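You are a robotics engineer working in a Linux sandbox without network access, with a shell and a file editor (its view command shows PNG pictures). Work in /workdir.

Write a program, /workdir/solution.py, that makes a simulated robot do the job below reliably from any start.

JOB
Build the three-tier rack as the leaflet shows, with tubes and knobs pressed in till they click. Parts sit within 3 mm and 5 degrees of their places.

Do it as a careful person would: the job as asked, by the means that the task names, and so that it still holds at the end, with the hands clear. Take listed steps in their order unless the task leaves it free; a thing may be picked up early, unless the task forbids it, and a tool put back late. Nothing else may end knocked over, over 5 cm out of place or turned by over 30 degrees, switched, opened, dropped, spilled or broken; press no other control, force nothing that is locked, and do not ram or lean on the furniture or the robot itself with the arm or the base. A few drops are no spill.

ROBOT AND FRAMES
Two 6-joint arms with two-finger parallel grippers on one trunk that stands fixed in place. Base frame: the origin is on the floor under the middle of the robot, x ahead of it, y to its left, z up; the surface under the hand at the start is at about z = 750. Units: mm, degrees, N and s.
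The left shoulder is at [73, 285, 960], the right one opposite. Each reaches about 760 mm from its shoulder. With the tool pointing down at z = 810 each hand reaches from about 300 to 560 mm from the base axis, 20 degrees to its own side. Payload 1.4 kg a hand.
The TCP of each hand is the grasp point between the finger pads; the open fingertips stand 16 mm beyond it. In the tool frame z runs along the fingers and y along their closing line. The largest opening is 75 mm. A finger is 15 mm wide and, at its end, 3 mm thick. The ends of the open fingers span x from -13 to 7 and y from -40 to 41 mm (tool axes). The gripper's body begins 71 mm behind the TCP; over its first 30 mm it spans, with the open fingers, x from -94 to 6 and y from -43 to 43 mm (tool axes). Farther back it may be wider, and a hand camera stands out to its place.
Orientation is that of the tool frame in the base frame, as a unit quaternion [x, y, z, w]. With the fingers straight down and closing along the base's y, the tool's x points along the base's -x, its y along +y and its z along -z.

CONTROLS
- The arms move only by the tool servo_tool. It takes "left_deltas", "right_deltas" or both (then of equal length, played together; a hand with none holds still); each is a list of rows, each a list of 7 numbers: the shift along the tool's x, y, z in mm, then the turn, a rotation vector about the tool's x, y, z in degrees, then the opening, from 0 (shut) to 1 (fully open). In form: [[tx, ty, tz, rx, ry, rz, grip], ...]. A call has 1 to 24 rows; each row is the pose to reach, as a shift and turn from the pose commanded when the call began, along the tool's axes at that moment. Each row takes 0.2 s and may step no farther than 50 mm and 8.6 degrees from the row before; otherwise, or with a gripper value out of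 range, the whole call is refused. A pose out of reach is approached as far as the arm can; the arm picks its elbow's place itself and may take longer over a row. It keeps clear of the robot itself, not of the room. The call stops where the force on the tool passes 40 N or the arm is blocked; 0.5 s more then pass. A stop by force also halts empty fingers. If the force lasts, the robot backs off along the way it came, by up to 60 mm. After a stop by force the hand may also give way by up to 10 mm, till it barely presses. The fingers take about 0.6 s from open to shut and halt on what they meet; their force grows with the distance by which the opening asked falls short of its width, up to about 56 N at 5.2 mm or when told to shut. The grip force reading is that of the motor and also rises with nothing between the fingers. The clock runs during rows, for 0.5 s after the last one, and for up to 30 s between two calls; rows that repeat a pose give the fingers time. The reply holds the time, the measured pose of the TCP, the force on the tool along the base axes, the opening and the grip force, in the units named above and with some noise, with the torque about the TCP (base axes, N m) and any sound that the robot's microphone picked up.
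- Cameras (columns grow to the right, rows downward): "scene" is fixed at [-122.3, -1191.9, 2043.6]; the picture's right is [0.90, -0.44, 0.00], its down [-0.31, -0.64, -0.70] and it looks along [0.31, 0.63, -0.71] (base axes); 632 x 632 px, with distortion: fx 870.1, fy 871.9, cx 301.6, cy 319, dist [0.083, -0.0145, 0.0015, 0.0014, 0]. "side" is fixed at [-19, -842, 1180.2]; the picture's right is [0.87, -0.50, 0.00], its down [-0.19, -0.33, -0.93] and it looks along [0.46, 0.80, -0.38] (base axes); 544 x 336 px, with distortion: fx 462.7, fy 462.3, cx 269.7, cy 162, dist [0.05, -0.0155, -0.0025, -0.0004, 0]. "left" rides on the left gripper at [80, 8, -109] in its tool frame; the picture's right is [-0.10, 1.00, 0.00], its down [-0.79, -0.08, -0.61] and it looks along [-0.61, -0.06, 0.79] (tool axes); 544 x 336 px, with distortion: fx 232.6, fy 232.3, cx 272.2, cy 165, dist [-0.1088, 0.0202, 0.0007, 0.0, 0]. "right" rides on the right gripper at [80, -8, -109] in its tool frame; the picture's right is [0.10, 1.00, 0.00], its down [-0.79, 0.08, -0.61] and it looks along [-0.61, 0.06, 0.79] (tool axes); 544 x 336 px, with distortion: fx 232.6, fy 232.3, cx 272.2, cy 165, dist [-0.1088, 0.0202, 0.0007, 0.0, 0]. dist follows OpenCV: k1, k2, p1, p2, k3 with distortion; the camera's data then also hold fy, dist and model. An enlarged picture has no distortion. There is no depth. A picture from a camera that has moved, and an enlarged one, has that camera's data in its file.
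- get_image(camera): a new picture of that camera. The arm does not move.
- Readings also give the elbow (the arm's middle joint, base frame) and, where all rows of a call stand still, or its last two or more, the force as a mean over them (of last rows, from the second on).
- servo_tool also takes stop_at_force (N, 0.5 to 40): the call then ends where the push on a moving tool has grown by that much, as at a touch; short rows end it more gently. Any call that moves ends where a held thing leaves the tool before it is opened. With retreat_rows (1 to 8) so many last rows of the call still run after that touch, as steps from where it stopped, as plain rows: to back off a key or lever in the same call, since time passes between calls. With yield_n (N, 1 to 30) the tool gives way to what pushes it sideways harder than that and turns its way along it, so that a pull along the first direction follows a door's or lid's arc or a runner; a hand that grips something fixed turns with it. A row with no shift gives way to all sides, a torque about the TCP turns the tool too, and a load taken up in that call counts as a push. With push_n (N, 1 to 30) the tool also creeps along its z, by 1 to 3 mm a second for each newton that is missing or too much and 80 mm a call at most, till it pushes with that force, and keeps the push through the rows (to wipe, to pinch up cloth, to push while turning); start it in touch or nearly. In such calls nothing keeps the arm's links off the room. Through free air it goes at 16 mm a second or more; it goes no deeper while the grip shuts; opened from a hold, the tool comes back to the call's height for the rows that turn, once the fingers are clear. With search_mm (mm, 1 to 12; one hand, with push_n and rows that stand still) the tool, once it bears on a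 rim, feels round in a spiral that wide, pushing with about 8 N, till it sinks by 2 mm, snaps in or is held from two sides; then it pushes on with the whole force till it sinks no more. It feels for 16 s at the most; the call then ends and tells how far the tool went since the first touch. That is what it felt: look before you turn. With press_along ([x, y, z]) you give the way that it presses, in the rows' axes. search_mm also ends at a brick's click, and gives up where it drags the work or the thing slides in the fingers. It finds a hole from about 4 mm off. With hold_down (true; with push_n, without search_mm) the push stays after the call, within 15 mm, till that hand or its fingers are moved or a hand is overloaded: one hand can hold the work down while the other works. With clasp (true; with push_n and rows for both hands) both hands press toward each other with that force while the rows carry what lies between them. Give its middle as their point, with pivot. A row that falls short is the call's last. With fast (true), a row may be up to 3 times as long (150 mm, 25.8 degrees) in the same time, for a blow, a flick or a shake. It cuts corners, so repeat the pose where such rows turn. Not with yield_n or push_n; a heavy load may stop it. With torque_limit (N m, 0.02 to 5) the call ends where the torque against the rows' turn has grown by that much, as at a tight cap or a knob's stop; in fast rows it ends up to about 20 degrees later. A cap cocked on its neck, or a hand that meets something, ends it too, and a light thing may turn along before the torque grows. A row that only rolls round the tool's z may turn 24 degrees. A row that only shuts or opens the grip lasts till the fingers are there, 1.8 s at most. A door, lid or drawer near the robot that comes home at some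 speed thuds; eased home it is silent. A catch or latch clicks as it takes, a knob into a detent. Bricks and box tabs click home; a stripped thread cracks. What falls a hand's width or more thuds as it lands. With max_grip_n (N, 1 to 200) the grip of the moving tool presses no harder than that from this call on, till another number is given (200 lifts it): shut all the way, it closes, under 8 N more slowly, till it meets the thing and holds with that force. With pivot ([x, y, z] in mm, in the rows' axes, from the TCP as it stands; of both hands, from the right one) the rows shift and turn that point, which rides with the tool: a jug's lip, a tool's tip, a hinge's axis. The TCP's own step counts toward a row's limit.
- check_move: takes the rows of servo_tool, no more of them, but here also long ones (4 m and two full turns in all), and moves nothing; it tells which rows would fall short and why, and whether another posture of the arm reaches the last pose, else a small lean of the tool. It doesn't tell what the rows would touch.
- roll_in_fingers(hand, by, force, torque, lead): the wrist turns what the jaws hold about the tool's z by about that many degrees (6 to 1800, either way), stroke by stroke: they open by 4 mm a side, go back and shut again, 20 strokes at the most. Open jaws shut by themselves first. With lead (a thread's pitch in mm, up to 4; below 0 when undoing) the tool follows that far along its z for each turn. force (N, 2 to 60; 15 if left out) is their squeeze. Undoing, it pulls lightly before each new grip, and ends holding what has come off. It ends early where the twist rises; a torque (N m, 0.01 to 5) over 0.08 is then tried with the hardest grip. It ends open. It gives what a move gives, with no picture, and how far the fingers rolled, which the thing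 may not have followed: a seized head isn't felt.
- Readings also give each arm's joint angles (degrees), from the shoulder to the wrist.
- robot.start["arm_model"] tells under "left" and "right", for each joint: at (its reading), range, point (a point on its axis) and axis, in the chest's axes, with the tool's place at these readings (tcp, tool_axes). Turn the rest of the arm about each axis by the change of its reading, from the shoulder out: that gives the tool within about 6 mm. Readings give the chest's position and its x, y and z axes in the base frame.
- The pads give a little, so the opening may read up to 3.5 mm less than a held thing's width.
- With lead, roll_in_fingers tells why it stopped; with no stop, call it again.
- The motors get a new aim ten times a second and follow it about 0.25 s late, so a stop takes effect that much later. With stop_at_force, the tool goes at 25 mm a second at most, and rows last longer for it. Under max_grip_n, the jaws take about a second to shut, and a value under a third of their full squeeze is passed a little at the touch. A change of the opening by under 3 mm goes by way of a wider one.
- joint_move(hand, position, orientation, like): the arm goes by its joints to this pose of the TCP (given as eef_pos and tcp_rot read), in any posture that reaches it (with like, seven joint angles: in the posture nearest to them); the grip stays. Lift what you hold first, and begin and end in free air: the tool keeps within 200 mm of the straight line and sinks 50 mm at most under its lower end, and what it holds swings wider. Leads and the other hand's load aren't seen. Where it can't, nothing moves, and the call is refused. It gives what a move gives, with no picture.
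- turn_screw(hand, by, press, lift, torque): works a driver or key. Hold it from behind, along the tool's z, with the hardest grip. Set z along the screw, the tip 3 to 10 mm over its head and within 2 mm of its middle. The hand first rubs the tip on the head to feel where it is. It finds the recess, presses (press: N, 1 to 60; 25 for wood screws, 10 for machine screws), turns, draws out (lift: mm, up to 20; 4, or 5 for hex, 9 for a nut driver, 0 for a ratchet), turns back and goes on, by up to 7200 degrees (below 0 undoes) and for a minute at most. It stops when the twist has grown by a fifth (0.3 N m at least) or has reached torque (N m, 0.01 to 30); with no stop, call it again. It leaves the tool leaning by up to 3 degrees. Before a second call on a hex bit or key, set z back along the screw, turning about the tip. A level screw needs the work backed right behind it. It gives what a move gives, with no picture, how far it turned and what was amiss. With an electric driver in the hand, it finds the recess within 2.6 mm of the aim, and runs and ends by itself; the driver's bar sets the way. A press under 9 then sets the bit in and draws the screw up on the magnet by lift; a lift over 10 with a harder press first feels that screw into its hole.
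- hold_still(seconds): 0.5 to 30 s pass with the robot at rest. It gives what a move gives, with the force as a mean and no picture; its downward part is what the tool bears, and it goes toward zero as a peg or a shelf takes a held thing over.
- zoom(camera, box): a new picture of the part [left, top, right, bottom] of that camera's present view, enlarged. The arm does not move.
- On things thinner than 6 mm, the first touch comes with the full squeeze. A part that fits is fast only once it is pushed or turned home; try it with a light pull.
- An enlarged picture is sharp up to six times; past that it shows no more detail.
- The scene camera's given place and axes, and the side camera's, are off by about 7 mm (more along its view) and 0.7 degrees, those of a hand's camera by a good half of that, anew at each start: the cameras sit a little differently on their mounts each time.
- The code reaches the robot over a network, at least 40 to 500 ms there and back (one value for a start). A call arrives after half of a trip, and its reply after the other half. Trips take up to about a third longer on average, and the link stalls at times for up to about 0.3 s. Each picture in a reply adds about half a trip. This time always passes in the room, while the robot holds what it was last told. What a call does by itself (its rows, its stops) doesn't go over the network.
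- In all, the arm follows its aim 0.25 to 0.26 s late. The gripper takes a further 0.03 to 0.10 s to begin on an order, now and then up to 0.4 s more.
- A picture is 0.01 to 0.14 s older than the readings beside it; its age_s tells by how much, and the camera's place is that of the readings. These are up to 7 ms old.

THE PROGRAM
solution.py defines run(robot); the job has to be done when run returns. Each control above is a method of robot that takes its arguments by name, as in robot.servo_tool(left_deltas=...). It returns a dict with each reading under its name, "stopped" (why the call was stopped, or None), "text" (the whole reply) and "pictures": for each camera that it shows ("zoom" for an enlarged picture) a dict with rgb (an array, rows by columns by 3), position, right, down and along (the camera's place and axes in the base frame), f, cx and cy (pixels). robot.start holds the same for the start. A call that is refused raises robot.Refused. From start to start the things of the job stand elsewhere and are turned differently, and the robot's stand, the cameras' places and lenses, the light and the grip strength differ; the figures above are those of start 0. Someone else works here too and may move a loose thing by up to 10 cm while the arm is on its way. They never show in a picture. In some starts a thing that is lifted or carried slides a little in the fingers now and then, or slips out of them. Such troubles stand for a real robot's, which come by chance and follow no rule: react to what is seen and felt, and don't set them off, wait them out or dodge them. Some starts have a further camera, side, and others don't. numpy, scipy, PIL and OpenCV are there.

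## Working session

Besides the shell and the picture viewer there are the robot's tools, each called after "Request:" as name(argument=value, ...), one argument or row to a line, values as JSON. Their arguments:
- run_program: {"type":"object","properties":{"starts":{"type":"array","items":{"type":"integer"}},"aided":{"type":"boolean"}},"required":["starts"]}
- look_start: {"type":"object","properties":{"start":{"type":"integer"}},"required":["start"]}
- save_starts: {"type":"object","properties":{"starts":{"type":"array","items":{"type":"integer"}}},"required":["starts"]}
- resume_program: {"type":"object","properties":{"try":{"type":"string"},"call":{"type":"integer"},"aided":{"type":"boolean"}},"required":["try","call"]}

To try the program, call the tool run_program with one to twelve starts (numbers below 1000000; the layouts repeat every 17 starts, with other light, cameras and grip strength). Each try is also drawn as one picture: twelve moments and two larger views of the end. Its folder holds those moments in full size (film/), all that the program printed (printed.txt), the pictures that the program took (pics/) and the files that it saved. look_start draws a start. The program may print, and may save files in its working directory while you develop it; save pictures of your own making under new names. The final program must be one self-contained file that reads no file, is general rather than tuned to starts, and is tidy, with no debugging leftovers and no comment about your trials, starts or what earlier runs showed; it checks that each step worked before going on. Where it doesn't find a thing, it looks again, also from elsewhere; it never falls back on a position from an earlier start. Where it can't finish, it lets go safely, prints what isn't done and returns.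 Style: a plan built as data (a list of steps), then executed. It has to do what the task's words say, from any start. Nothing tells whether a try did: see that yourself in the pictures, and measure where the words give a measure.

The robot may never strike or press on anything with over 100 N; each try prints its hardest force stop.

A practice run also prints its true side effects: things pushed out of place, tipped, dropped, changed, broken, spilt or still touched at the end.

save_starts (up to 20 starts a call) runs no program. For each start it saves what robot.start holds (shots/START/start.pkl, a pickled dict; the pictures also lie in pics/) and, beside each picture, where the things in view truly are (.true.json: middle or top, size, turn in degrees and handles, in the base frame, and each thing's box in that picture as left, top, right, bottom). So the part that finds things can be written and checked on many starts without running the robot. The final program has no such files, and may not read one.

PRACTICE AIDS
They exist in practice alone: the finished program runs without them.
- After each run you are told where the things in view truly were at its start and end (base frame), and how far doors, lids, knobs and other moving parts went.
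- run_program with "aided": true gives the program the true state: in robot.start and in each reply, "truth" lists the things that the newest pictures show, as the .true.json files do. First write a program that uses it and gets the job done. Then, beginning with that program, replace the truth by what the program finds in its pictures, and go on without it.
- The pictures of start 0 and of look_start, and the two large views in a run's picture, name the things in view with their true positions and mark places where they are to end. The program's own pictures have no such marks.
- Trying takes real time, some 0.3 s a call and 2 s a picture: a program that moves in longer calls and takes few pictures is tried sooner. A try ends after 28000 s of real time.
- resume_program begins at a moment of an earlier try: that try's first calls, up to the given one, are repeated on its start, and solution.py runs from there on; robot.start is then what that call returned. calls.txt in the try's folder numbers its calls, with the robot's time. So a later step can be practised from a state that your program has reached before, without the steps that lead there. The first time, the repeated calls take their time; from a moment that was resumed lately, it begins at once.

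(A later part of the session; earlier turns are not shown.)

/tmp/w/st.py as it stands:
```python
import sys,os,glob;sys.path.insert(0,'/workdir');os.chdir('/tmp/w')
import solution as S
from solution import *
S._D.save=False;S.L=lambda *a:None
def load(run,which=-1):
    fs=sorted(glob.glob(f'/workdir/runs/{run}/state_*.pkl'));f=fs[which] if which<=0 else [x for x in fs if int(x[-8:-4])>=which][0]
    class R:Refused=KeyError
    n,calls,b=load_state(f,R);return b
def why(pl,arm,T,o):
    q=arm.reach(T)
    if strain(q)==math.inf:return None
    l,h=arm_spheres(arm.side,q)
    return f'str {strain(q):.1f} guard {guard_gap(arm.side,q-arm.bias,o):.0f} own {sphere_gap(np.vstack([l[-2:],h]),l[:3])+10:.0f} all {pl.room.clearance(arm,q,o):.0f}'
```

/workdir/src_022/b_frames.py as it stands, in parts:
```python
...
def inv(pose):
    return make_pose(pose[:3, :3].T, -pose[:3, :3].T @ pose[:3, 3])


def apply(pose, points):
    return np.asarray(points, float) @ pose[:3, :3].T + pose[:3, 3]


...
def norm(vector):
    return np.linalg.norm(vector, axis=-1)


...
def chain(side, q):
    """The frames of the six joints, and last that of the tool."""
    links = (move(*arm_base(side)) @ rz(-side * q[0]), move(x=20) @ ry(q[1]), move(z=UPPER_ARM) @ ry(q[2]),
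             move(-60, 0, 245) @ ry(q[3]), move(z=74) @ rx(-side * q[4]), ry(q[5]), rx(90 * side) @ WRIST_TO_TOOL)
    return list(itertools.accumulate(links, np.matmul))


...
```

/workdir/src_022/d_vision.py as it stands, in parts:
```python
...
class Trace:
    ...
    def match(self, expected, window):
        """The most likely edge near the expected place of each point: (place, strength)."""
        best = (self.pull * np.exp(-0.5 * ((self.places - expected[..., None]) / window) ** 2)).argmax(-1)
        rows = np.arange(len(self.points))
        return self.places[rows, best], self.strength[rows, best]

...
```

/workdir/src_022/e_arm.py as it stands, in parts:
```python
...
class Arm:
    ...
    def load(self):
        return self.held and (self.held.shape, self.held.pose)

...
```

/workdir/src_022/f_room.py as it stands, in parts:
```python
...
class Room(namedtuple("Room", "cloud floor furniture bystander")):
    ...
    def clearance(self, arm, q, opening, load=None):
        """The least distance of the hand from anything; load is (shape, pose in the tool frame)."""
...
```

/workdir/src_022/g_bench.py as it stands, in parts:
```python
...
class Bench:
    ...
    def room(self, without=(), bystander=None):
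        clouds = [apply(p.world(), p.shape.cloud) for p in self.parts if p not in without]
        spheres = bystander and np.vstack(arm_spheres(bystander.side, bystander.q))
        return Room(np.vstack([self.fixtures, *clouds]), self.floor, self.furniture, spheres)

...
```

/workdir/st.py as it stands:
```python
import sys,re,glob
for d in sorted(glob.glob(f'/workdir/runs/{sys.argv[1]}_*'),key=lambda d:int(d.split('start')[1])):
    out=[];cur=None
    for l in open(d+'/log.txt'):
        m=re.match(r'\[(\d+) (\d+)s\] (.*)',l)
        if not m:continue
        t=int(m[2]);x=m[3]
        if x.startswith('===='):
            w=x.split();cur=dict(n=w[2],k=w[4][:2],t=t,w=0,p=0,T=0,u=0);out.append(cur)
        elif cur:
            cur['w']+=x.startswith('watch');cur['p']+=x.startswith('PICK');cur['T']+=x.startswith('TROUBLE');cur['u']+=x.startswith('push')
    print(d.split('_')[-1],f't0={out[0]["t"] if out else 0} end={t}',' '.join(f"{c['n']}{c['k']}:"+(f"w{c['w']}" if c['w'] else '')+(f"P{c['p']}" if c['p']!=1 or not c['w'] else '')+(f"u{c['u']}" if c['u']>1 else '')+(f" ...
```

```bash
cd /workdir && sed -n '836,1020p' runs/022_start23/log.txt | grep -v "travel" | cut -c1-150 | awk '/fit/{c++; if(c>4) next} !/fit/{c=0} {print}' | head -110
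```

```text
[848 1152s] ======== STEP 21 fill_seat knob 2
[848 1152s] PICK knob at [602.  -90.9 768.1] right cost 7.6 pick [596.7 -92.8 774.8] hd 19 lean 31 place [ 352.5 -344.   774.9] hd 22 lean 27 TABLE
[850 1163s] grip right 38 38.0 miss [ 1.  -0.   5.   0.1 -0.5 -0.1]
[851 1163s]   fit704 r0 0.07s s0.9 knob 0.62[0.67/49] [604.3 -90.3 767.3] col 0.95
[851 1163s]   fit705 r1 0.06s s1.6 knob 0.63[0.68/49] [604.9 -87.8 759.3] col 0.88
[851 1163s]   fit706 r0 0.06s s1.1 knob 0.76[0.83/44] [603.6 -88.3 760.1] col 0.95
[851 1163s]   fit707 r0 0.04s s1.6 knob 0.72[0.78/51] [612.1 -86.8 760.7] col 0.97
[851 1163s] picked False open 38.0 inhand 
[851 1163s] PICK knob at [613.9 -86.  758.3] right cost 8.6 pick [607.7 -88.5 765. ] hd 22 lean 38 place [ 351.8 -346.9  775.6] hd -47 lean 23 TABLE
[853 1171s] grip right 38 38.0 miss [-0.6 -0.9  3.3 -0.1 -0.4 -0.1]
[854 1171s]   fit715 r0 0.04s s0.7 knob 0.79[0.86/44] [615.4 -85.3 758. ] col 0.93
[857 1176s]   fit716 r0 0.05s s1.1 knob 0.18[0.20/44] [614.2 -83.5 759. ] col 0.83
[857 1176s]   fit717 r1 0.07s s3.8 knob 0.55[0.60/45] [615.5 -93.7 764.1] col 0.11
[857 1176s]   fit718 r0 0.06s s2.6 knob 0.56[0.63/33] [624.7 -92.  764.2] col 0.09
[858 1179s] TROUBLE Trouble('the knob is not between the fingers') fill_seat|carry_out|pick
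[860 1183s] PICK knob at [623.3 -93.2 764.3] right cost 9.2 pick [616.7 -95.5 771.2] hd 19 lean 38 place [ 352.5 -343.6  775.9] hd 29 lean 24 TABLE
[862 1190s] grip right 38 38.0 miss [ 0.4 -1.6 -4.9 -0.2  0.6  0. ]
[863 1190s]   fit727 r0 0.05s s1.8 knob 0.33[0.36/45] [624.5 -88.4 761. ] col 0.87
[863 1190s]   fit728 r1 0.05s s2.1 knob 0.55[0.60/45] [617.8 -90.4 762.8] col 0.97
[863 1190s]   fit729 r0 0.06s s1.9 knob 0.30[0.33/45] [626.  -82.8 758.2] col 0.88
[863 1190s]   fit730 r0 0.06s s1.9 knob 0.79[0.86/45] [612.3 -88.3 761.4] col 0.96
[863 1190s] picked False open 38.0 inhand 
[863 1190s] PICK knob at [610.3 -89.2 762.6] right cost 9.3 pick [604.6 -91.8 769.9] hd 24 lean 31 place [ 351.2 -348.4  775.4] hd -71 lean 31 TABLE
[865 1198s] grip right 38 38.0 miss [ 0.3 -2.3 -0.6 -0.1 -0.1 -0.2]
[866 1198s]   fit732 r0 0.05s s1.6 knob 0.78[0.84/47] [610.5 -85.8 761.2] col 0.93
[871 1205s]   fit733 r0 0.06s s1.3 knob 0.37[0.40/43] [612.4 -85.4 762.7] col 0.78
[871 1205s]   fit734 r1 0.06s s1.4 knob 0.32[0.35/43] [613.5 -85.  762.6] col 0.77
[871 1205s]   fit735 r0 0.06s s2.6 knob 0.42[0.46/44] [614.3 -75.2 759. ] col 0.88
[872 1208s] grip right 0 16.6 miss [-0.3  1.4  0.7  0.2  0.2  0.1]
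[875 1211s]   fit744 r0 0.03s s1.7 knob 0.79[0.89/30] [606.6 -89.1 819.5] col 0.87
[875 1211s] picked True open 16.6 inhand [ 0.7  0.4 -2.4  0.8  3.1  0.1]
[877 1217s]   fit745 r0 0.03s s0.3 knob 0.73[0.82/31] [ 348.7 -345.   829. ] col 0.67
[881 1224s] grip right 38 37.3 miss [ 0.  -0.2 -0.3  0.   0.  -0.1]
[883 1226s]   fit746 r0 0.04s s1.1 knob 0.88[0.96/44] [ 349.7 -349.4  765.9] col 0.93
[883 1226s] PICK knob at [ 349.8 -349.4  768.4] right cost 2.4 pick [ 346.7 -348.3  786.6] hd -20 lean 25 place [  233.5    36.7  1042.2] hd 50 lean 2
[885 1232s] grip right 36 35.8 miss [-0.2 -0.2  0.   0.2  0.2  0.2]
[886 1232s]   fit747 r0 0.04s s2.7 knob 0.34[0.36/66] [ 351.4 -348.6  758.7] col 0.84
[886 1232s]   fit748 r1 0.03s s2.5 knob 0.38[0.40/66] [ 352.8 -348.7  759.4] col 0.89
[886 1232s]   fit749 r0 0.04s s2.1 knob 0.36[0.38/66] [ 354.1 -348.7  757.7] col 0.89
[886 1232s]   fit750 r0 0.05s s2.6 knob 0.38[0.40/66] [ 353.  -348.4  755.3] col 0.84
[891 1232s] picked False open 35.8 inhand 
[891 1232s] PICK knob at [ 358.7 -349.8  758.5] right cost 35.6 pick [ 352.3 -348.3  768.2] hd -14 lean 21 place [ 388.5 -360.   768.9] hd -0 lean 21 
[893 1242s] grip right 38 38.2 miss [ 1.9 -1.5  2.9 -0.4 -0.8 -0.2]
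[894 1242s]   fit773 r0 0.04s s0.6 knob 0.73[0.78/65] [ 361.5 -350.2  757.9] col 0.88
[900 1249s]   fit774 r0 0.05s s2.6 knob 0.49[0.53/58] [ 357.5 -349.   759.7] col 0.66
[900 1249s]   fit775 r1 0.04s s2.4 knob 0.51[0.55/59] [ 356.5 -348.8  760.3] col 0.66
[900 1249s]   fit776 r0 0.06s s3.1 knob 0.56[0.60/60] [ 355.  -348.3  761.2] col 0.69
[901 1252s] TROUBLE Trouble('the knob is not between the fingers') fill_seat|carry_out|pick
[903 1256s] PICK knob at [ 351.4 -348.3  762.3] right cost 30.5 pick [ 343.  -347.5  771.9] hd -5 lean 31 place [  227.5    39.7  1033.9] hd 178 lean 
[905 1262s] grip right 38 38.4 miss [-0.6 -0.  -1.6 -0.  -0.  -0.3]
[906 1262s]   fit785 r0 0.03s s2.1 knob 0.60[0.64/66] [ 356.6 -349.2  761.7] col 0.87
[906 1262s]   fit786 r1 0.04s s2.0 knob 0.62[0.66/64] [ 357.1 -349.3  761.6] col 0.87
[906 1262s]   fit787 r0 0.05s s1.2 knob 0.61[0.65/62] [ 358.2 -349.3  761.2] col 0.87
[906 1262s]   fit788 r0 0.04s s3.4 knob 0.53[0.56/68] [ 356.3 -349.1  764. ] col 0.86
[908 1262s] picked False open 38.4 inhand 
[908 1262s] PICK knob at [ 359.  -349.1  760.4] right cost 37.3 pick [ 350.7 -349.1  768.9] hd 0 lean 31 place [ 446.7 -360.   768.8] hd -0 lean 31 TA
[910 1269s] grip right 38 38.4 miss [ 1.6 -0.5  2.3  0.  -0.6  0. ]
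[911 1269s]   fit808 r0 0.04s s0.6 knob 0.69[0.74/66] [ 361.6 -348.   760.6] col 0.85
[918 1278s]   fit809 r0 0.05s s2.2 knob 0.57[0.60/64] [ 359.3 -347.2  760.5] col 0.59
[918 1278s]   fit810 r1 0.05s s2.2 knob 0.59[0.63/63] [ 358.5 -347.2  760.8] col 0.59
[918 1278s]   fit811 r0 0.06s s1.8 knob 0.57[0.61/65] [ 357.4 -347.   761.2] col 0.61
[919 1280s] grip right 0 16.5 miss [-5.2 -7.2 -4.  -1.5  1.3 -1.2]
[922 1284s]   fit820 r0 0.04s s4.2 knob 0.53[0.57/51] [ 362.9 -343.   817. ] col 0.87
[922 1284s]   fit821 r1 0.04s s4.2 knob 0.51[0.56/51] [ 361.9 -343.   817.8] col 0.87
[922 1284s]   fit822 r0 0.04s s3.3 knob 0.57[0.61/51] [ 362.5 -342.9  818.1] col 0.87
[922 1284s]   fit823 r0 0.05s s4.0 knob 0.59[0.64/51] [ 362.5 -342.9  817.6] col 0.87
[922 1284s] picked True open 16.5 inhand [-2.6  0.3 -7.8  4.9 -6.7 -0.5]
[924 1287s]   fit831 r0 0.04s s1.6 knob 0.58[0.62/51] [ 458.1 -361.4  825.6] col 0.88
[924 1287s]   fit832 r1 0.05s s1.7 knob 0.56[0.61/51] [ 459.1 -361.4  824.9] col 0.88
[924 1287s]   fit833 r0 0.05s s1.4 knob 0.59[0.64/51] [ 461.5 -361.3  822.9] col 0.89
[924 1287s]   fit834 r0 0.05s s2.2 knob 0.62[0.67/49] [ 461.2 -361.5  822.8] col 0.89
[928 1294s] grip right 38 38.6 miss [-0.2  0.3 -0.7  0.   0.1  0. ]
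[930 1297s]   fit842 r0 0.06s s1.3 knob 0.72[0.77/64] [ 455.2 -359.8  759.2] col 0.94
[930 1297s] PICK knob at [ 452.7 -359.8  759.6] right cost 8.4 pick [ 443.1 -359.6  768.8] hd -1 lean 38 place [ 351.2 -352.2  777.6] hd -81 lean 42 T
[932 1306s] grip right 38 38.6 miss [-0.1  0.3  1.6 -0.   0.  -0.1]
[933 1306s]   fit843 r0 0.03s s2.7 knob 0.59[0.63/59] [ 451.2 -360.9  761. ] col 0.94
[933 1306s]   fit844 r1 0.04s s2.5 knob 0.57[0.61/60] [ 450.2 -361.1  761.5] col 0.94
[933 1306s]   fit845 r0 0.06s s2.8 knob 0.55[0.59/61] [ 449.8 -361.2  762.6] col 0.95
[933 1306s]   fit846 r0 0.04s s2.2 knob 0.63[0.67/60] [ 449.2 -361.1  762.7] col 0.95
[938 1306s] TROUBLE Trouble('the knob is not where it was') fill_seat|carry_out|pick|locate
```

```bash
cd /workdir && cat mont.py | head -20; python3 - <<'E'
import cv2,numpy as np
def mont(run,ns,out,cols=3):
    ims=[]
    for n in ns:
        im=cv2.imread(f'/workdir/runs/{run}/f{n:03d}.jpg')[:,:544].copy();cv2.putText(im,str(n),(5,25),0,.8,(0,255,255),2);ims.append(cv2.resize(im,(400,247)))
    while len(ims)%cols:ims.append(ims[0]*0)
    cv2.imwrite(out,np.vstack([np.hstack(ims[i:i+cols]) for i in range(0,len(ims),cols)]))
mont('022_start23',[706,715,716,732,744,745,746,747,773,809,842,843],'/tmp/w/a.png')
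E
cat > /workdir/m.py <<'E'
import cv2,numpy as np,sys
run,ns=sys.argv[1],list(map(int,sys.argv[2:]));ims=[]
for n in ns:
    full=cv2.imread(f'/workdir/runs/{run}/f{n:03d}.jpg')
    for k in range(full.shape[1]//544):
        im=full[:,544*k:544*k+544].copy();cv2.putText(im,str(n),(5,25),0,.8,(0,255,255),2);ims.append(cv2.resize(im,(400,247)) if len(ns)>4 else im)
cols=3 if len(ns)>4 else 2
while len(ims)%cols:ims.append(ims[0]*0)
cv2.imwrite('/tmp/w/a.png',np.vstack([np.hstack(ims[i:i+cols]) for i in range(0,len(ims),cols)]))
E
```

```text
import sys,cv2,numpy as np,glob,os
# usage: mont.py out cols width files...
out,cols,w=sys.argv[1],int(sys.argv[2]),int(sys.argv[3]);ims=[]
for f in sys.argv[4:]:
    im=cv2.imread(f);im=cv2.resize(im,(w,round(im.shape[0]*w/im.shape[1])),interpolation=cv2.INTER_AREA)
    g=float(os.environ.get('G',1))
    if g!=1: im=(255*(im/255.)**g).astype(np.uint8)
    cv2.putText(im,os.path.basename(f)[:-4],(4,14),0,.45,(0,255,255),1);ims.append(im)
rows=[]
for i in range(0,len(ims),cols):
    r=ims[i:i+cols];H=max(a.shape[0] for a in r)
    r=[np.pad(a,((0,H-a.shape[0]),(0,0),(0,0))) for a in r];r+=[r[0]*0]*(cols-len(r));rows.append(np.hstack(r))
cv2.imwrite(out,np.vstack(rows))
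```

View /tmp/w/a.png

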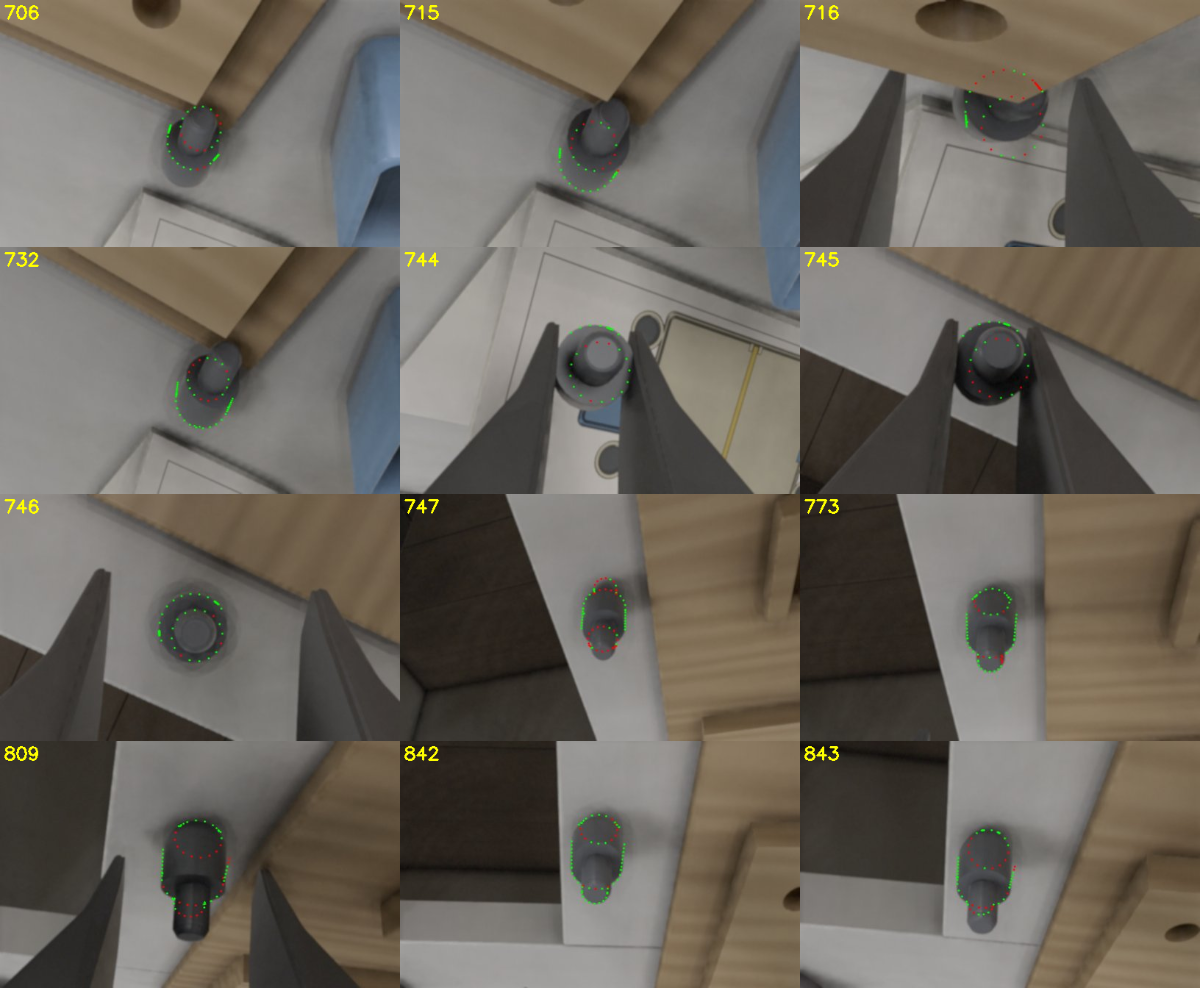

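```bash
cd /workdir && grep -H -E "slipped|thud" runs/*/log.txt | cut -c1-140 | head -30; echo; grep -n -B14 -A10 "slipped" runs/022_start25/log.txt | cut -c1-170
```

```text
runs/018_start19/log.txt:[913 1171s] servo_tool STOP None HEARD thud, thud
runs/018_start31/log.txt:[180 267s] servo_tool STOP None HEARD thud
runs/018_start32/log.txt:[787 1406s] servo_tool STOP None HEARD thud
runs/018_start32/log.txt:[788 1408s] servo_tool STOP None HEARD thud
runs/022_start25/log.txt:[136 197s] servo_tool STOP None HEARD thud
runs/022_start25/log.txt:[136 197s] TROUBLE Trouble('the green tray slipped out of the fingers') found_rack|carry_out|set_down|check_hold

133-[116 171s]   fit93 r0 0.02s s0.3 knob 0.86[0.92/53] [ 500.   152.3  828.9] col 0.89
134-[123 181s] grip left 36 36.3 miss [-0.7 -1.  -0.9  0.   0.1 -0.1]
135-[125 183s]   fit94 r0 0.02s s0.4 knob 0.83[0.88/62] [ 501.2  147.6  763.5] col 0.94
136-[125 183s] ======== STEP 2 found_rack green tray 0
137-[125 183s] PICK green tray at [ 444.7   31.6  773. ] left cost 0.9 pick [ 473.8   85.   783.5] hd -0 lean 21 place [ 382.    31.8  783.5] hd -30 lean 21 TABLE
138-[126 185s] travel left [ 473.7   85.7  848.6] hd -0 lean 21 miss [ 0.1 -0.6 -0.1]
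139-[127 186s] grip left 24 24.3 miss [ 0.3 -0.2 -0.  -0.1 -0.   0.1]
140-[128 186s]   fit95 r0 0.05s s1.6 green 0.75[0.76/304] [ 444.1   31.6  795.6] col 0.72
141-[131 190s]   fit96 r0 0.05s s0.7 green 0.68[0.69/277] [ 443.8   31.6  795.7] col 0.73
142-[132 191s] grip left 0 2.5 miss [-0.1  0.6 -0.3  0.2  0.3  0. ]
143-[135 195s]   fit97 r0 0.04s s1.2 green 0.75[0.76/220] [ 441.    31.8  853.7] col 0.69
144-[135 195s] picked True open 2.5 inhand [-0.   0.6  2.3  0.3 -0.4  0. ]
145-[136 197s] servo_tool STOP None HEARD thud
146-[136 197s] travel left [ 384.5   27.8  857. ] hd -30 lean 23 miss [-2.2  4.5 -6.2]
147:[136 197s] TROUBLE Trouble('the green tray slipped out of the fingers') found_rack|carry_out|set_down|check_hold
148-[137 198s] grip left 24 23.9 miss [-1.4  4.3 -3.7  0.9  0.4  0.1]
149-[138 201s] travel left [ 318.1  266.5  984.9] hd -8 lean 4 miss [ 2.3 -1.   0.1]
150-[140 201s]   fit99 r0 0.09s s0.4 green 0.76[0.77/552] [ 323.2    4.8  795. ] col 0.73
151-[140 201s] ======== STEP 3 lay_ready cup 2
152-[140 201s] PICK cup at [ 236.5  162.   775.7] right cost 8.7 pick [ 226.2  177.1  800.9] hd 14 lean 17 place [518.8 -53.  793.9] hd -90 lean 8 TABLE
153-[141 205s] travel left [  296.    364.6  1001.1] hd 15 lean 25 miss [-1.3 -0.8 -1.1]
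154-[142 209s] travel right [ 223.5  174.6  866.6] hd 14 lean 17 miss [ 2.8  2.4 -0.8]
155-[143 211s] grip right 22 21.7 miss [ 2.9  0.9  4.6  0.5 -0.3  0. ]
156-[144 211s]   fit100 r0 0.07s s0.8 cup 0.86[0.88/211] [ 231.6  175.4  755.5] col 0.76
157-[153 220s]   fit101 r0 0.04s s1.2 cup 0.89[0.91/188] [ 233.6  174.6  756.3] col 0.74
```

```bash
cd /workdir && grep -n -B6 -A2 "holds the right" runs/022_start25/log.txt | cut -c1-190; echo; grep -n -B22 -A3 "not both" runs/022_start28/log.txt | cut -c1-190 | head -34;  grep -n -E "TROUBLE|STEP|PICK div" runs/022_start28/log.txt | grep -B3 -A1 TROUBLE | cut -c1-190
```

```text
609-[777 907s] watch 2 [[ 0.1  0.   0.2]] rot [ 0.4 -0.  -0. ] miss [ 0.4  0.8  0.4] inhand  aim [ 0.  0.]
610-[777 907s] ======== STEP 19 fill_seat knob 2
611-[777 907s] PICK knob at [ 349.1 -140.1  773.6] right cost 3.5 pick [ 345.  -140.2  791.4] hd -0 lean 31 place [  265.8    75.6  1041.9] hd 73 lean 31 seat
612-[778 912s] travel right [ 344.5 -140.3  856.9] hd 0 lean 31 miss [ 0.5  0.2 -0.4]
613-[779 913s] grip right 36 35.6 miss [ 0.9 -0.9 -0.7  0.1 -0.1 -0.1]
614-[780 913s]   fit290 r0 0.03s s0.7 knob 0.83[0.88/68] [ 352.1 -138.8  771.4] col 0.91
615:[781 915s] TROUBLE Trouble('something holds the right hand back') fill_seat|carry_out|pick|settle
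616-[783 918s] PICK knob at [ 344.5 -291.2  772.5] right cost 4.2 pick [ 340.8 -291.2  790.5] hd 0 lean 30 place [  265.8    75.6  1041.9] hd 73 lean 31 seat
617-[784 923s] travel right [ 343.5 -288.7  857.8] hd 0 lean 30 miss [-2.7 -2.4 -2.4]

186-[165 222s]   fit189 r0 0.03s s0.3 divider 0.68[0.71/79] [ 344.4 -305.5  819.1] col 0.49
187-[165 222s] picked True open 3.4 inhand [-0.   1.9  0.4  0.5 -0.3  0.2]
188-[166 226s] travel left [ 305.1  358.   999.2] hd 15 lean 25 miss [-1.   0.6 -1.6]
189-[167 229s] travel right [336.3 -14.  855.6] hd 45 lean 22 miss [-0.6  0.3 -0.1]
190-[168 232s] travel left [ 347.6  172.7  920.4] hd -8 lean 22 miss [-0.1  0.8  0.9]
191-[170 232s]   fit190 r0 0.21s s2.4 divider 0.83[0.88/122, 0.79/80] green 0.86[0.84/354, 0.87/493] [341.1 -11.  816. ] col 0.92
192-[170 232s] watch 2 [[-1.8  2.3 54.6] [-2.4  2.3 56.3]] rot [-1.   0.8 -0.4] miss [-0.7 -0.  -0.1] inhand [-0.1  1.9  0.1  0.6 -0.4  0.3] aim [ 0.  0.]
193-[174 235s]   fit191 r0 0.16s s0.6 divider 0.82[0.88/119, 0.77/77] green 0.88[0.87/381, 0.89/484] [342.8  -7.6 796.6] col 0.91
194-[174 235s] watch 2 [[-0.6 -0.8 35.8] [-0.7 -0.8 36.5]] rot [-0.5 -0.  -0. ] miss [-1.  -0.4 -0.1] inhand [-0.1  1.8 -0.1  0.7 -0.5  0.3] aim [ 0.  0.]
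195-[178 238s]   fit192 r0 0.17s s0.2 divider 0.82[0.89/121, 0.75/77] green 0.88[0.88/388, 0.89/482] [341.8  -7.6 796.1] col 0.91
196-[178 238s] watch 2 [[ 0.  -0.2 35.8] [ 0.2 -0.2 35.3]] rot [ 0.3  0.3  0.1] miss [-0.1 -0.3 -0.3] inhand [-0.1  1.8 -0.2  0.8 -0.5  0.3] aim [ 0.  0.]
197-[181 240s]   fit193 r0 0.34s s1.8 divider 0.59[0.78/119, 0.33/80] green 0.31[0.32/383, 0.31/471] [347.1  -2.6 788.1] col 0.90
198-[181 240s]   fit194 r1 0.40s s1.1 divider 0.61[0.78/119, 0.38/79] green 0.31[0.34/379, 0.29/472] [347.4  -0.3 789.1] col 0.90
199-[181 240s]   fit195 r0 0.43s s2.5 divider 0.61[0.79/119, 0.37/78] green 0.37[0.39/407, 0.35/473] [347.3  -1.6 789.6] col 0.90
200-[181 240s]   fit196 r0 0.42s s2.8 divider 0.61[0.80/118, 0.35/79] green 0.39[0.42/403, 0.37/475] [347.5  -0.8 789.4] col 0.90
201-[181 240s]   fit197 r0 0.39s s2.7 divider 0.68[0.79/119, 0.54/71] green 0.39[0.39/403, 0.39/472] [347.1  -0.9 789. ] col 0.90
202-[181 240s]   fit198 r1 0.39s s3.3 divider 0.60[0.78/119, 0.36/77] green 0.33[0.36/392, 0.31/471] [348.   -0.4 788.9] col 0.90
203-[181 240s]   fit199 r0 0.38s s3.6 divider 0.61[0.78/117, 0.38/77] green 0.35[0.35/391, 0.34/471] [348.   -0.2 788.8] col 0.87
204-[181 240s]   fit200 r0 0.41s s3.8 divider 0.34[0.27/118, 0.47/76] green 0.34[0.38/401, 0.31/462] [ 349.4    5.3  795.7] col 0.90
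205-[181 240s]   fit201 r2 0.44s s2.5 divider 0.60[0.79/119, 0.33/79] green 0.39[0.42/404, 0.36/474] [347.1  -1.1 789. ] col 0.90
206-[181 240s]   fit202 r0 0.44s s2.6 divider 0.27[0.10/107, 0.47/95] green 0.36[0.40/407, 0.32/473] [333.9 -15.7 788.4] col 0.77
207-[181 240s]   fit203 r0 0.43s s2.5 divider 0.32[0.25/116, 0.47/72] green 0.40[0.45/384, 0.36/472] [ 351.8    3.9  797.3] col 0.86
208:[181 240s] TROUBLE Trouble('the divider and its seat are not both to be seen') fill_seat|carry_out|run|enter|watch
209-[184 250s] travel right [338.2  -8.9 856.7] hd 45 lean 21 miss [-0.2 -2.6 -1.4]
210-[185 251s] travel left [ 348.4  175.7  921.8] hd -7 lean 22 miss [-0.6 -0.  -0. ]
211-[187 251s]   fit204 r0 0.26s s3.9 divider 0.79[0.88/127, 0.68/82] green 0.86[0.87/352, 0.87/487] [341.9  -4.  811.5] col 0.91
212-[187 251s] watch 2 [[ 2.6 -2.3 50.3] [ 2.7 -2.3 51.5]] rot [-0.7 -0.3  0.1] miss [-0.8 -2.7 -1.1] inhand [-0.1  1.8  5.7  1.  -0.5  0.3] aim [ 0.  0.]
213-[191 254s]   fit205 r0 0.18s s1.0 divider 0.79[0.88/124, 0.69/86] green 0.88[0.88/378, 0.88/484] [344.8  -8.2 795.8] col 0.92
214-[191 254s] watch 2 [[-2.6 -1.  35. ] [-3.1 -1.  35.5]] rot [-0.3 -0.2 -0.3] miss [-1.2 -0.3  0.1] inhand [ 0.   1.8  5.8  1.1 -0.4  0.4] aim [ 0.  0.]
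215-[195 257s]   fit206 r0 0.19s s0.3 divider 0.75[0.87/127, 0.59/81] green 0.87[0.86/380, 0.89/487] [342.5  -6.5 796.7] col 0.91
216-[195 257s] watch 2 [[-0.2 -0.5 36.2] [ 0.3 -0.5 35.9]] rot [ 0.2 -0.2  0.3] miss [-0.6 -0.3 -0.6] inhand [-0.1  1.9  5.7  1.  -0.4  0.3] aim [ 0.  0.]
217-[198 260s]   fit207 r0 0.44s s1.5 divider 0.62[0.79/126, 0.40/82] green 0.29[0.29/371, 0.30/467] [347.7  -1.  789. ] col 0.92
218-[198 260s]   fit208 r1 0.42s s3.2 divider 0.62[0.80/124, 0.40/82] green 0.39[0.41/391, 0.37/479] [347.1  -0.4 789.6] col 0.92
219-[198 260s]   fit209 r0 0.49s s2.4 divider 0.62[0.80/126, 0.37/79] green 0.38[0.41/397, 0.36/477] [ 347.4    0.3  789.6] col 0.92
170:[155 207s] ======== STEP 4 lay_ready knob 2
171:[155 207s] ======== STEP 5 fill_seat divider 0
172:[155 207s] PICK divider at [ 340.9 -302.7  780.3] right cost 0.2 pick [ 338.3 -302.8  795.8] hd 0 lean 20 place [338.3 -12.  798.5] hd 45 lean 22 seat
208:[181 240s] TROUBLE Trouble('the divider and its seat are not both to be seen') fill_seat|carry_out|run|enter|watch
228:[198 260s] TROUBLE Trouble('the divider and its seat are not both to be seen') fill_seat|carry_out|run|enter|watch
248:[215 279s] TROUBLE Trouble('the divider and its seat are not both to be seen') fill_seat|carry_out|run|enter|watch
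270:[253 330s] ======== STEP 6 fill_seat tube 0
```

```bash
cd /workdir && python3 m.py 022_start28 192 193 204; sed -n '248,269p' runs/022_start28/log.txt | cut -c1-190
```

```text
[215 279s] TROUBLE Trouble('the divider and its seat are not both to be seen') fill_seat|carry_out|run|enter|watch
[218 290s] travel right [ 274.  -123.7  860.2] hd 60 lean 20 miss [-1.3 -0.4 -1.1]
[219 290s]   fit232 r0 0.03s s0.5 divider 0.77[0.81/79] [ 276.6 -118.5  816.1] col 0.38
[223 297s] grip right 22 21.8 miss [-0.6  0.6 -0.6  0.1  0.1  0.1]
[226 302s] grip right 0 3.0 miss [-1.2 -0.6  0.8 -0.1  0.3  0.1]
[229 306s]   fit233 r0 0.04s s0.4 divider 0.67[0.71/76] [ 278.5 -122.3  814.9] col 0.32
[230 308s] travel left [ 302.5  357.1  997.6] hd 15 lean 25 miss [ 1.5  1.5 -0. ]
[231 310s] travel right [342.6  -6.5 854.5] hd 45 lean 7 miss [ 1.5  1.6  0.6]
[232 314s] travel left [  215.4   139.2  1015.2] hd -46 lean 35 miss [-0.9 -1.4 -2. ]
[234 314s]   fit234 r0 0.21s s1.7 divider 0.81[0.90/118, 0.72/79] green 0.80[0.79/300, 0.81/482] [342.8  -8.1 815.6] col 0.92
[234 314s] watch 2 [[-1.5 -0.1 54.6] [-1.5 -0.1 54.7]] rot [-0.   0.2  0. ] miss [ 1.1  1.   0.8] inhand [-0.2 -1.7 -1.3 -0.7 -0.6 -0. ] aim [ 0.  0.]
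[238 317s]   fit235 r0 0.23s s0.4 divider 0.82[0.93/120, 0.71/79] green 0.81[0.80/362, 0.82/466] [342.7  -7.2 796.6] col 0.91
[238 317s] watch 2 [[-0.5 -0.3 35.3] [-1.  -0.3 35.9]] rot [-0.4  0.2 -0.3] miss [-1.   0.2  0.1] inhand [-0.1 -1.8 -1.5 -0.5 -0.6  0. ] aim [ 0.  0.]
[242 320s]   fit236 r0 0.21s s0.3 divider 0.80[0.94/118, 0.63/78] green 0.82[0.78/365, 0.86/465] [341.5  -7.2 795.6] col 0.92
[242 320s] watch 2 [[  0.    0.6  34.6] [  0.4   0.6  34.6]] rot [-0.  -0.1  0.2] miss [ 0.2  0.6  0.8] inhand [-0.1 -1.8 -1.5 -0.5 -0.6  0. ] aim [ 0.  0.]
[245 323s]   fit237 r0 0.23s s0.2 divider 0.80[0.94/104, 0.64/78] green 0.83[0.82/325, 0.84/452] [341.5  -6.6 781.2] col 0.90
[245 323s] watch 2 [[  0.2   0.4  20.1] [  0.5   0.4  20.3]] rot [-0.1 -0.1  0.2] miss [ 0.3 -0.1  0.3] inhand [-0.1 -1.7 -1.5 -0.5 -0.6  0. ] aim [ 0.  0.]
[248 326s]   fit238 r0 0.24s s0.4 divider 0.71[0.83/87, 0.59/68] green 0.87[0.87/254, 0.88/445] [342.3  -5.6 761.7] col 0.87
[248 326s] watch 2 [[ 0.2 -0.6  0.9] [ 0.4 -0.6  0.9]] rot [-0.  -0.1  0.1] miss [-0.3 -0.8 -2.7] inhand [-0.1 -1.7 -1.2 -0.7 -0.5  0.1] aim [ 0.  0.]
[250 329s] grip right 22 22.4 miss [-0.2  1.2 -1.   0.1 -0.   0.1]
[253 330s]   fit239 r0 0.25s s1.2 divider 0.72[0.84/117, 0.65/147] green 0.85[0.88/273, 0.85/485] [342.3  -5.9 761.8] col 0.87
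[253 330s] watch 2 [[ 0.2 -0.7  0.7] [ 0.4 -0.7  0.7]] rot [-0.   0.4  0.1] miss [ 0.8  1.4  2.7] inhand  aim [ 0.  0.]
```

View /tmp/w/a.png

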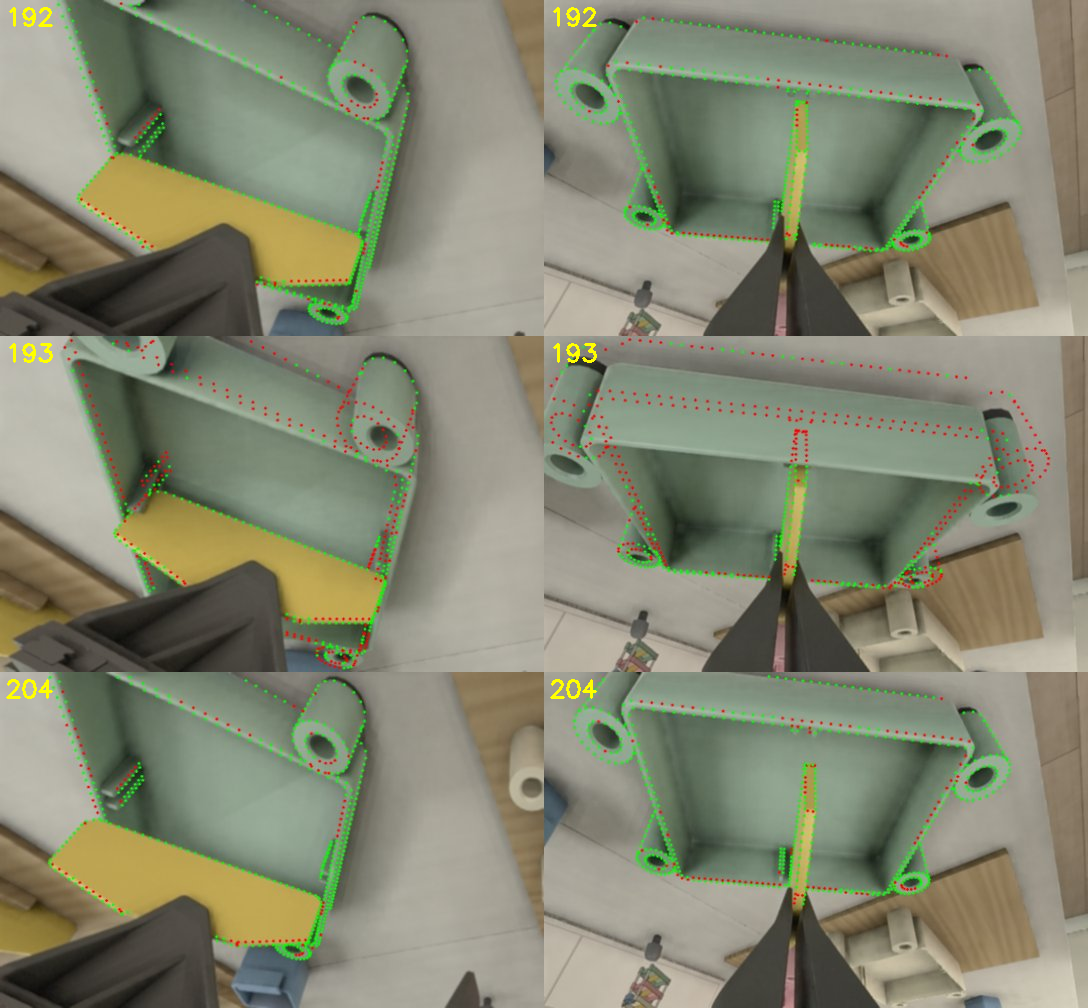

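```bash
cd /workdir && for r in 018_start19 018_start31 018_start32; do echo == $r; grep -E "PICK|thud|TROUBLE" runs/$r/log.txt | grep -B1 -A3 -m1 thud | cut -c1-200; done; grep -h TROUBLE runs/02[0-2]*/log.txt | sed 's/.*Trouble(//' | sort | uniq -c | sort -rn | head -20; python3 - <<'E'
import pickle,numpy as np
f=open('/workdir/runs/022_start25/rec.pkl','rb');i=0
while i<=783:
    n,kw,d=pickle.load(f)
    if i>=778 and n=='servo_tool':print(i,n,len(list(kw.values())[0]),np.round(list(kw.values())[0][-1],1),d['right_eef_pos'],d['right_force'],d['right_joint angles'])
    i+=1
E
```

```text
== 018_start19
[882 1131s] PICK cup at [ 533.9  254.   774.5] left cost 6.8 pick [ 514.4  232.6  793.5] hd -2 lean 30 place [  223.9   105.9  1020.8] hd -29 lean 31 seat
[913 1171s] servo_tool STOP None HEARD thud, thud
[916 1173s] TROUBLE Trouble('the cup and its seat are not both to be seen') fill_seat|carry_out|run|verify|watch
[916 1173s] PICK cup at [  412.9    27.7  1000.7] right cost 10.5 pick [  431.     12.2  1018.3] hd 59 lean 36 place [  429.9     9.5  1019.2] hd 60 lean 37 seat
[953 1219s] PICK cup at [  252.    115.9  1001.7] right cost 10.5 pick [  230.3   123.6  1020.8] hd 60 lean 31 place [  230.2   122.9  1021. ] hd 60 lean 31 seat
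== 018_start31
[158 225s] TROUBLE Trouble('the cup is not where it was') lay_ready|carry_out|pick|locate
[180 267s] servo_tool STOP None HEARD thud
[198 289s] PICK cup at [208.9 -77.8 772.9] right cost 5.5 pick [210.  -54.  793.7] hd 152 lean 26 place [ 406.2 -112.9  793.5] hd -30 lean 21 TABLE
[210 312s] TROUBLE Trouble('the fingers did not close on the cup') lay_ready|carry_out|pick
[210 312s] PICK cup at [208.4 -76.4 773. ] right cost 6.2 pick [189.6 -90.7 793.5] hd 151 lean 31 place [427.4 -74.9 793.2] hd -30 lean 26 TABLE
== 018_start32
[762 1359s] PICK cup at [ 260.1  263.4  777.4] left cost 8.5 pick [ 270.9  236.7  796.6] hd 63 lean 31 place [  265.1    64.4  1020.4] hd -45 lean 31 seat
[787 1406s] servo_tool STOP None HEARD thud
[788 1408s] servo_tool STOP None HEARD thud
[790 1408s] TROUBLE Trouble('the cup and its seat are not both to be seen') fill_seat|carry_out|run|verify|watch
[792 1420s] PICK cup at [  294.6    65.2  1001.2] right cost 5.6 pick [  275.6    78.5  1020.1] hd 45 lean 31 place [  275.6    78.5  1020.1] hd 45 lean 31 seat
     20 'the cup does not get to the tray') fill_seat|carry_out|run|enter|move_in
      9 'there is no way to take a knob to its place') fill_seat|choose
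      7 'there is no way to take a cup to its place') fill_seat|choose
      7 'no knob is to be seen') fill_seat|at_hand
      6 'the divider is not between the fingers') fill_seat|carry_out|pick
      3 'the divider and its seat are not both to be seen') fill_seat|carry_out|run|enter|watch
      2 'the knob is not where it was') fill_seat|carry_out|pick|locate
      2 'the knob is not between the fingers') fill_seat|carry_out|pick
      2 'something holds the right hand back') fill_seat|carry_out|pick|settle
      1 'the right hand cannot reach that far') fill_seat|carry_out|set_down|joints
      1 'the knob is not between the fingers') lay_ready|carry_out|pick
      1 'the green tray slipped out of the fingers') found_rack|carry_out|set_down|check_hold
778 servo_tool 12 [225.5  57.6 187.1  24.9  15.8  31.4   0.3] [346.8, -140.9, 855.6] [0.2, -0.5, 1.6] [34.4, 6.0, 0.0, 129.8, 19.1, 107.1, 25.9]
779 servo_tool 2 [0.  0.  0.  0.  0.  0.  0.5] [346.6, -139.7, 855.9] [0.2, -0.6, 1.2] [34.7, 6.0, 0.0, 129.9, 19.1, 107.5, 26.2]
781 servo_tool 6 [18.8  3.8 37.9  0.  -0.6  0.1  0.5] [374.3, -120.8, 835.2] [-0.9, -1.8, 4.2] [34.8, 11.0, 0.0, 132.9, 3.0, 107.8, 26.2]
782 servo_tool 3 [-37.9  15.7 -10.7  -3.7  -6.6   2.3   0.5] [375.8, -120.3, 836.3] [-2.4, -2.9, -0.2] [34.8, 11.0, 0.0, 132.8, 2.8, 107.8, 26.3]
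783 servo_tool 7 [-37.2   1.6 -48.1  -0.   -0.7   0.3   0.5] [374.6, -120.9, 889.1] [-0.3, -0.7, -2.1] [34.8, 3.9, 0.0, 126.6, 16.3, 107.9, 26.2]
```

```bash
cd /workdir && sed -n '779,785p' runs/022_start25/calls.txt | cut -c1-250; python3 - <<'E'
import pickle,numpy as np
f=open('/workdir/runs/022_start25/rec.pkl','rb');i=0
while i<=783:
    n,kw,d=pickle.load(f)
    if i==781:print(np.round(kw['right_deltas'],1),{k:v for k,v in d.items() if k!='pictures'})
    if i in range(768,779) and 'left_eef_pos' in d:print(i,d['left_eef_pos'],d['left_joint angles'])
    i+=1
E
sed -n '600,608p' runs/022_start25/log.txt | cut -c1-160
```

```text
779 913.4 s servo_tool
780 913.4 s zoom
781 915.3 s servo_tool
782 916.5 s servo_tool
783 918.5 s servo_tool
784 922.6 s servo_tool
785 923.5 s servo_tool
770 [414.5, -1.5, 1049.2] [41.8, 25.3, 0.0, 60.9, 61.6, 97.5, 14.0]
771 [414.5, -0.2, 1045.6] [41.6, 25.4, 0.0, 61.3, 61.6, 97.4, 13.9]
772 [415.5, -0.0, 1047.0] [41.6, 25.3, 0.0, 61.2, 61.4, 97.5, 14.0]
773 [415.5, -0.0, 1047.3] [41.6, 25.3, 0.0, 61.2, 61.4, 97.6, 14.0]
774 [415.4, -0.1, 1047.3] [41.6, 25.3, 0.0, 61.2, 61.4, 97.6, 14.0]
775 [414.4, -0.5, 1091.3] [41.7, 32.1, 0.0, 39.6, 76.5, 97.6, 14.2]
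778 [414.4, -0.6, 1091.5] [41.7, 32.1, 0.0, 39.5, 76.5, 97.6, 14.2]
[[ 1.4  0.7  4.5  0.  -0.2  0.   0.5]
 [ 4.4  2.1 13.4  0.  -0.5  0.   0.5]
 [ 9.1  2.7 21.7  0.  -0.5  0.1  0.5]
 [13.9  3.3 29.8  0.  -0.5  0.1  0.5]
 [17.2  3.7 35.2  0.  -0.6  0.1  0.5]
 [18.8  3.8 37.9  0.  -0.6  0.1  0.5]] {'stopped': None, 'time_s': 915.3, 'left_eef_pos': [414.5, -0.6, 1091.6], 'left_tcp_rot': [0.21, 0.936, -0.072, 0.272], 'left_force': [-1.7, 2.1, -1.9], 'left_wrist_torque': [-0.04, -0.03, -0.01], 'left_opening': 36.3, 'left_grasp_force': 0.1, 'left_joint angles': [41.7, 32.1, 0.0, 39.5, 76.5, 97.6, 14.2], 'left_elbow': [179.8, 194.7, 1182.6], 'right_eef_pos': [374.3, -120.8, 835.2], 'right_tcp_rot': [-0.027, 0.948, 0.015, 0.318], 'right_force': [-0.9, -1.8, 4.2], 'right_wrist_torque': [0.19, -0.26, 0.03], 'right_opening': 35.6, 'right_grasp_force': 0.3, 'right_joint angles': [34.8, 11.0, 0.0, 132.9, 3.0, 107.8, 26.2], 'right_elbow': [117.1, -263.0, 1220.2], "right joints allow a turn about the tool's z of": [90.0, -150.0], 'the right forearm leant on something, up to 8 N': '', 'chest position': [-0.1, -0.2, 960.1], 'chest axes': [[1.0, 0.0, 0.0002], [0.0, 1.0, 0.0001], [-0.0002, -0.0001, 1.0]]}
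[762 893s] watch 2 [[  0.7   1.   19. ]] rot [ 0.1  0.  -0.1] miss [-0.2 -1.2 -1. ] inhand [-0.2  0.5  0.6 -0.7 -0.1  0. ] aim [ 0.  0.]
[766 896s]   fit287 r0 0.14s s0.3 knob 0.74[0.76/54, 0.79/40] cream 0.77[0.82/157, 0.76/203] [  420.6     1.1  1039. ] col 0.89
[766 896s] watch 2 [[ 0.9 -0.6 17. ]] rot [-0.  -0.2  0. ] miss [-0.8  0.1  0.9] inhand [-0.2  0.6  0.7 -0.7 -0.1  0. ] aim [ 0.  0.]
[769 898s]   fit288 r0 0.12s s0.3 knob 0.71[0.68/39, 0.89/23] cream 0.80[0.81/134, 0.81/195] [  419.4     0.6  1028. ] col 0.86
[769 898s] watch 2 [[-0.2 -0.3  5.9]] rot [-0.2 -0.3 -0.1] miss [ 0.2  0.4  1.2] inhand [-0.1  0.5  0.7 -0.3  0.2  0. ] aim [ 0.  0.]
[771 901s] servo_tool STOP None HEARD snap
[771 901s] push [-0. -0. -7.] [  414.7     3.9  1041.4] True
[774 905s] grip left 36 36.3 miss [ 0.1  0.1 -0.3 -0.   0.1  0. ]
[777 907s]   fit289 r0 0.17s s0.5 knob 0.94[0.99/52, 0.97/51] cream 0.83[0.86/109, 0.84/181] [  419.4     1.6  1022. ] col 0.93
```

```bash
cd /workdir && cat > keys.py <<'E'
import pickle,glob,sys,re,collections
known=re.compile(r'^(stopped|time_s|pictures|chest .*|(left|right)_(eef_pos|tcp_rot|force|wrist_torque|opening|grasp_force|joint angles|elbow)|.*joints allow.*|heard|truth|arm_model)$')
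C=collections.Counter()
for f in sorted(glob.glob('/workdir/runs/'+sys.argv[1]+'/rec.pkl')):
    fh=open(f,'rb');i=0
    while True:
        try:n,kw,d=pickle.load(fh)
        except Exception:break
        for k in d:
            if not known.match(k):
                C[re.sub(r'[\d.]+','N',k)]+=1
                if 'lean' in k or 'touch' in k or 'struck' in k:
                    s='right' if 'right' in k else 'left'
                    print(f.split('/')[-2],i,k,d.get(s+'_eef_pos'),d.get(s+'_joint angles'))
        i+=1
print(C)
E
python3 keys.py '0[12]*' | cut -c1-400 | tail -30
```

```text
016_start4 126 the left forearm leant on something, up to 8 N [511.2, 476.0, 859.8] [-21.3, 51.9, 0.0, 56.1, 60.4, 90.1, 0.2]
018_start21 750 the right forearm leant on something, up to 16 N [458.2, -79.7, 817.7] [35.5, 30.6, 0.0, 110.8, 4.9, 115.9, 31.5]
018_start21 753 the right forearm leant on something, up to 6 N [493.0, -66.0, 770.1] [35.1, 41.4, 0.0, 113.7, -19.8, 117.8, 31.7]
022_start25 781 the right forearm leant on something, up to 8 N [374.3, -120.8, 835.2] [34.8, 11.0, 0.0, 132.9, 3.0, 107.8, 26.2]
022_start25 782 the right forearm leant on something, up to 8 N [375.8, -120.3, 836.3] [34.8, 11.0, 0.0, 132.8, 2.8, 107.8, 26.3]
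Counter({'N times; it has an f, cx and cy of its own': 11254, 'left_mean force': 1658, 'right_mean force': 1658, 'taken': 1387, 'every row is in reach': 464, 'right hand would fall short': 436, 'stops so far': 382, 'right hand out of reach, approached as far as the arm can': 21, 'stopped in row N (right hand)': 8, 'the right forearm leant on something, up to N N': 4, 'the left forearm leant on som
```

```bash
cd /tmp/w && cat > f1.py <<'E'
from st import *
b=load('022_start25',777);arm=b.arms[1]
q=np.array([34.8,11,132.9,3,107.8,26.2])+arm.bias
fr=[arm.footing@f for f in chain(-1,q)]
for f in fr:print(f[:3,3])
cloud=b.room().cloud;tall=cloud[cloud[:,2]>900]
for k in (2,3,4):
    d=norm(tall-fr[k][:3,3]);i=d.argmin();print(k,d[i],tall[i],apply(inv(fr[k]),tall[i]))
print('tool',apply(inv(fr[6]),tall[norm(tall-fr[4][:3,3]).argmin()]))
print(b.room().clearance(arm,q,36))
l=b.arms[0];print([ (f[:3,3]).round() for f in chain(1,l.q)])
for q in ([35.5,30.6,110.8,4.9,115.9,31.5],[35.1,41.4,113.7,-19.8,117.8,31.7]):print([f[:3,3].round() for f in chain(-1,np.array(q))[2:5]])
print([f[:3,3].round() for f in chain(1,np.array([-21.3,51.9,56.1,60.4,90.1,.2]))[2:5]])
E
python3 f1.py; grep -h -E "site|STEP" /workdir/runs/018_start21/log.txt | sed -n '1p;19,22p'; ls /workdir/runs/022_start25/film /workdir/runs/018_start21/film
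```

```text
[  54.3 -306.4  961.4]
[  70.7 -295.   961.4]
[ 112.4 -265.  1220.3]
[ 271.  -156.6 1056.8]
[ 305.4 -133.2  995.6]
[ 305.4 -133.2  995.6]
[ 371.8 -120.8  837.4]
2 346.1792284650452 [ 244.9  -14.6 1021.5] [-87.6 131.9 307.8]
3 119.91785778291371 [ 323.2  -54.6 1021.6] [-63.8  54.6  85.6]
4 78.65336530629578 [341.  -63.8 985.4] [-51.1  34.2 -49. ]
tool [ -63.1   68.2 -132.1]
2.428905676924842
[array([  60.,  300.,  960.]), array([  75.,  287.,  960.]), array([  180.,   193.,  1183.]), array([  341.,    51.,  1316.]), array([  369.,    26.,  1253.]), array([  369.,    26.,  1253.]), array([  412.,     2.,  1088.])]
[array([ 186., -210., 1187.]), array([ 348.,  -94., 1033.]), array([382., -71., 972.])]
[array([ 219., -188., 1158.]), array([348., -98., 961.]), array([391., -68., 908.])]
[array([  272.,   383.,  1123.]), array([  507.,   474.,  1104.]), array([  520.,   480.,  1032.])]
[92 128s] site [ 340.    0.  796.] 135.0
[547 808s] ======== STEP 17 fill_seat divider 2
[581 855s] ======== STEP 18 fill_seat knob 2
[618 907s] ======== STEP 19 fill_seat knob 2
[650 951s] ======== STEP 20 fill_seat knob 2
/workdir/runs/018_start21/film:
00_0s.png
01_40s.png
02_80s.png
03_119s.png
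04_192s.png
05_274s.png
06_349s.png
07_481s.png
08_662s.png
09_816s.png
10_963s.png
11_1119s.png

/workdir/runs/022_start25/film:
00_0s.png
01_33s.png
02_69s.png
03_112s.png
04_188s.png
05_263s.png
06_410s.png
07_565s.png
08_735s.png
09_867s.png
10_1012s.png
11_1144s.png
```

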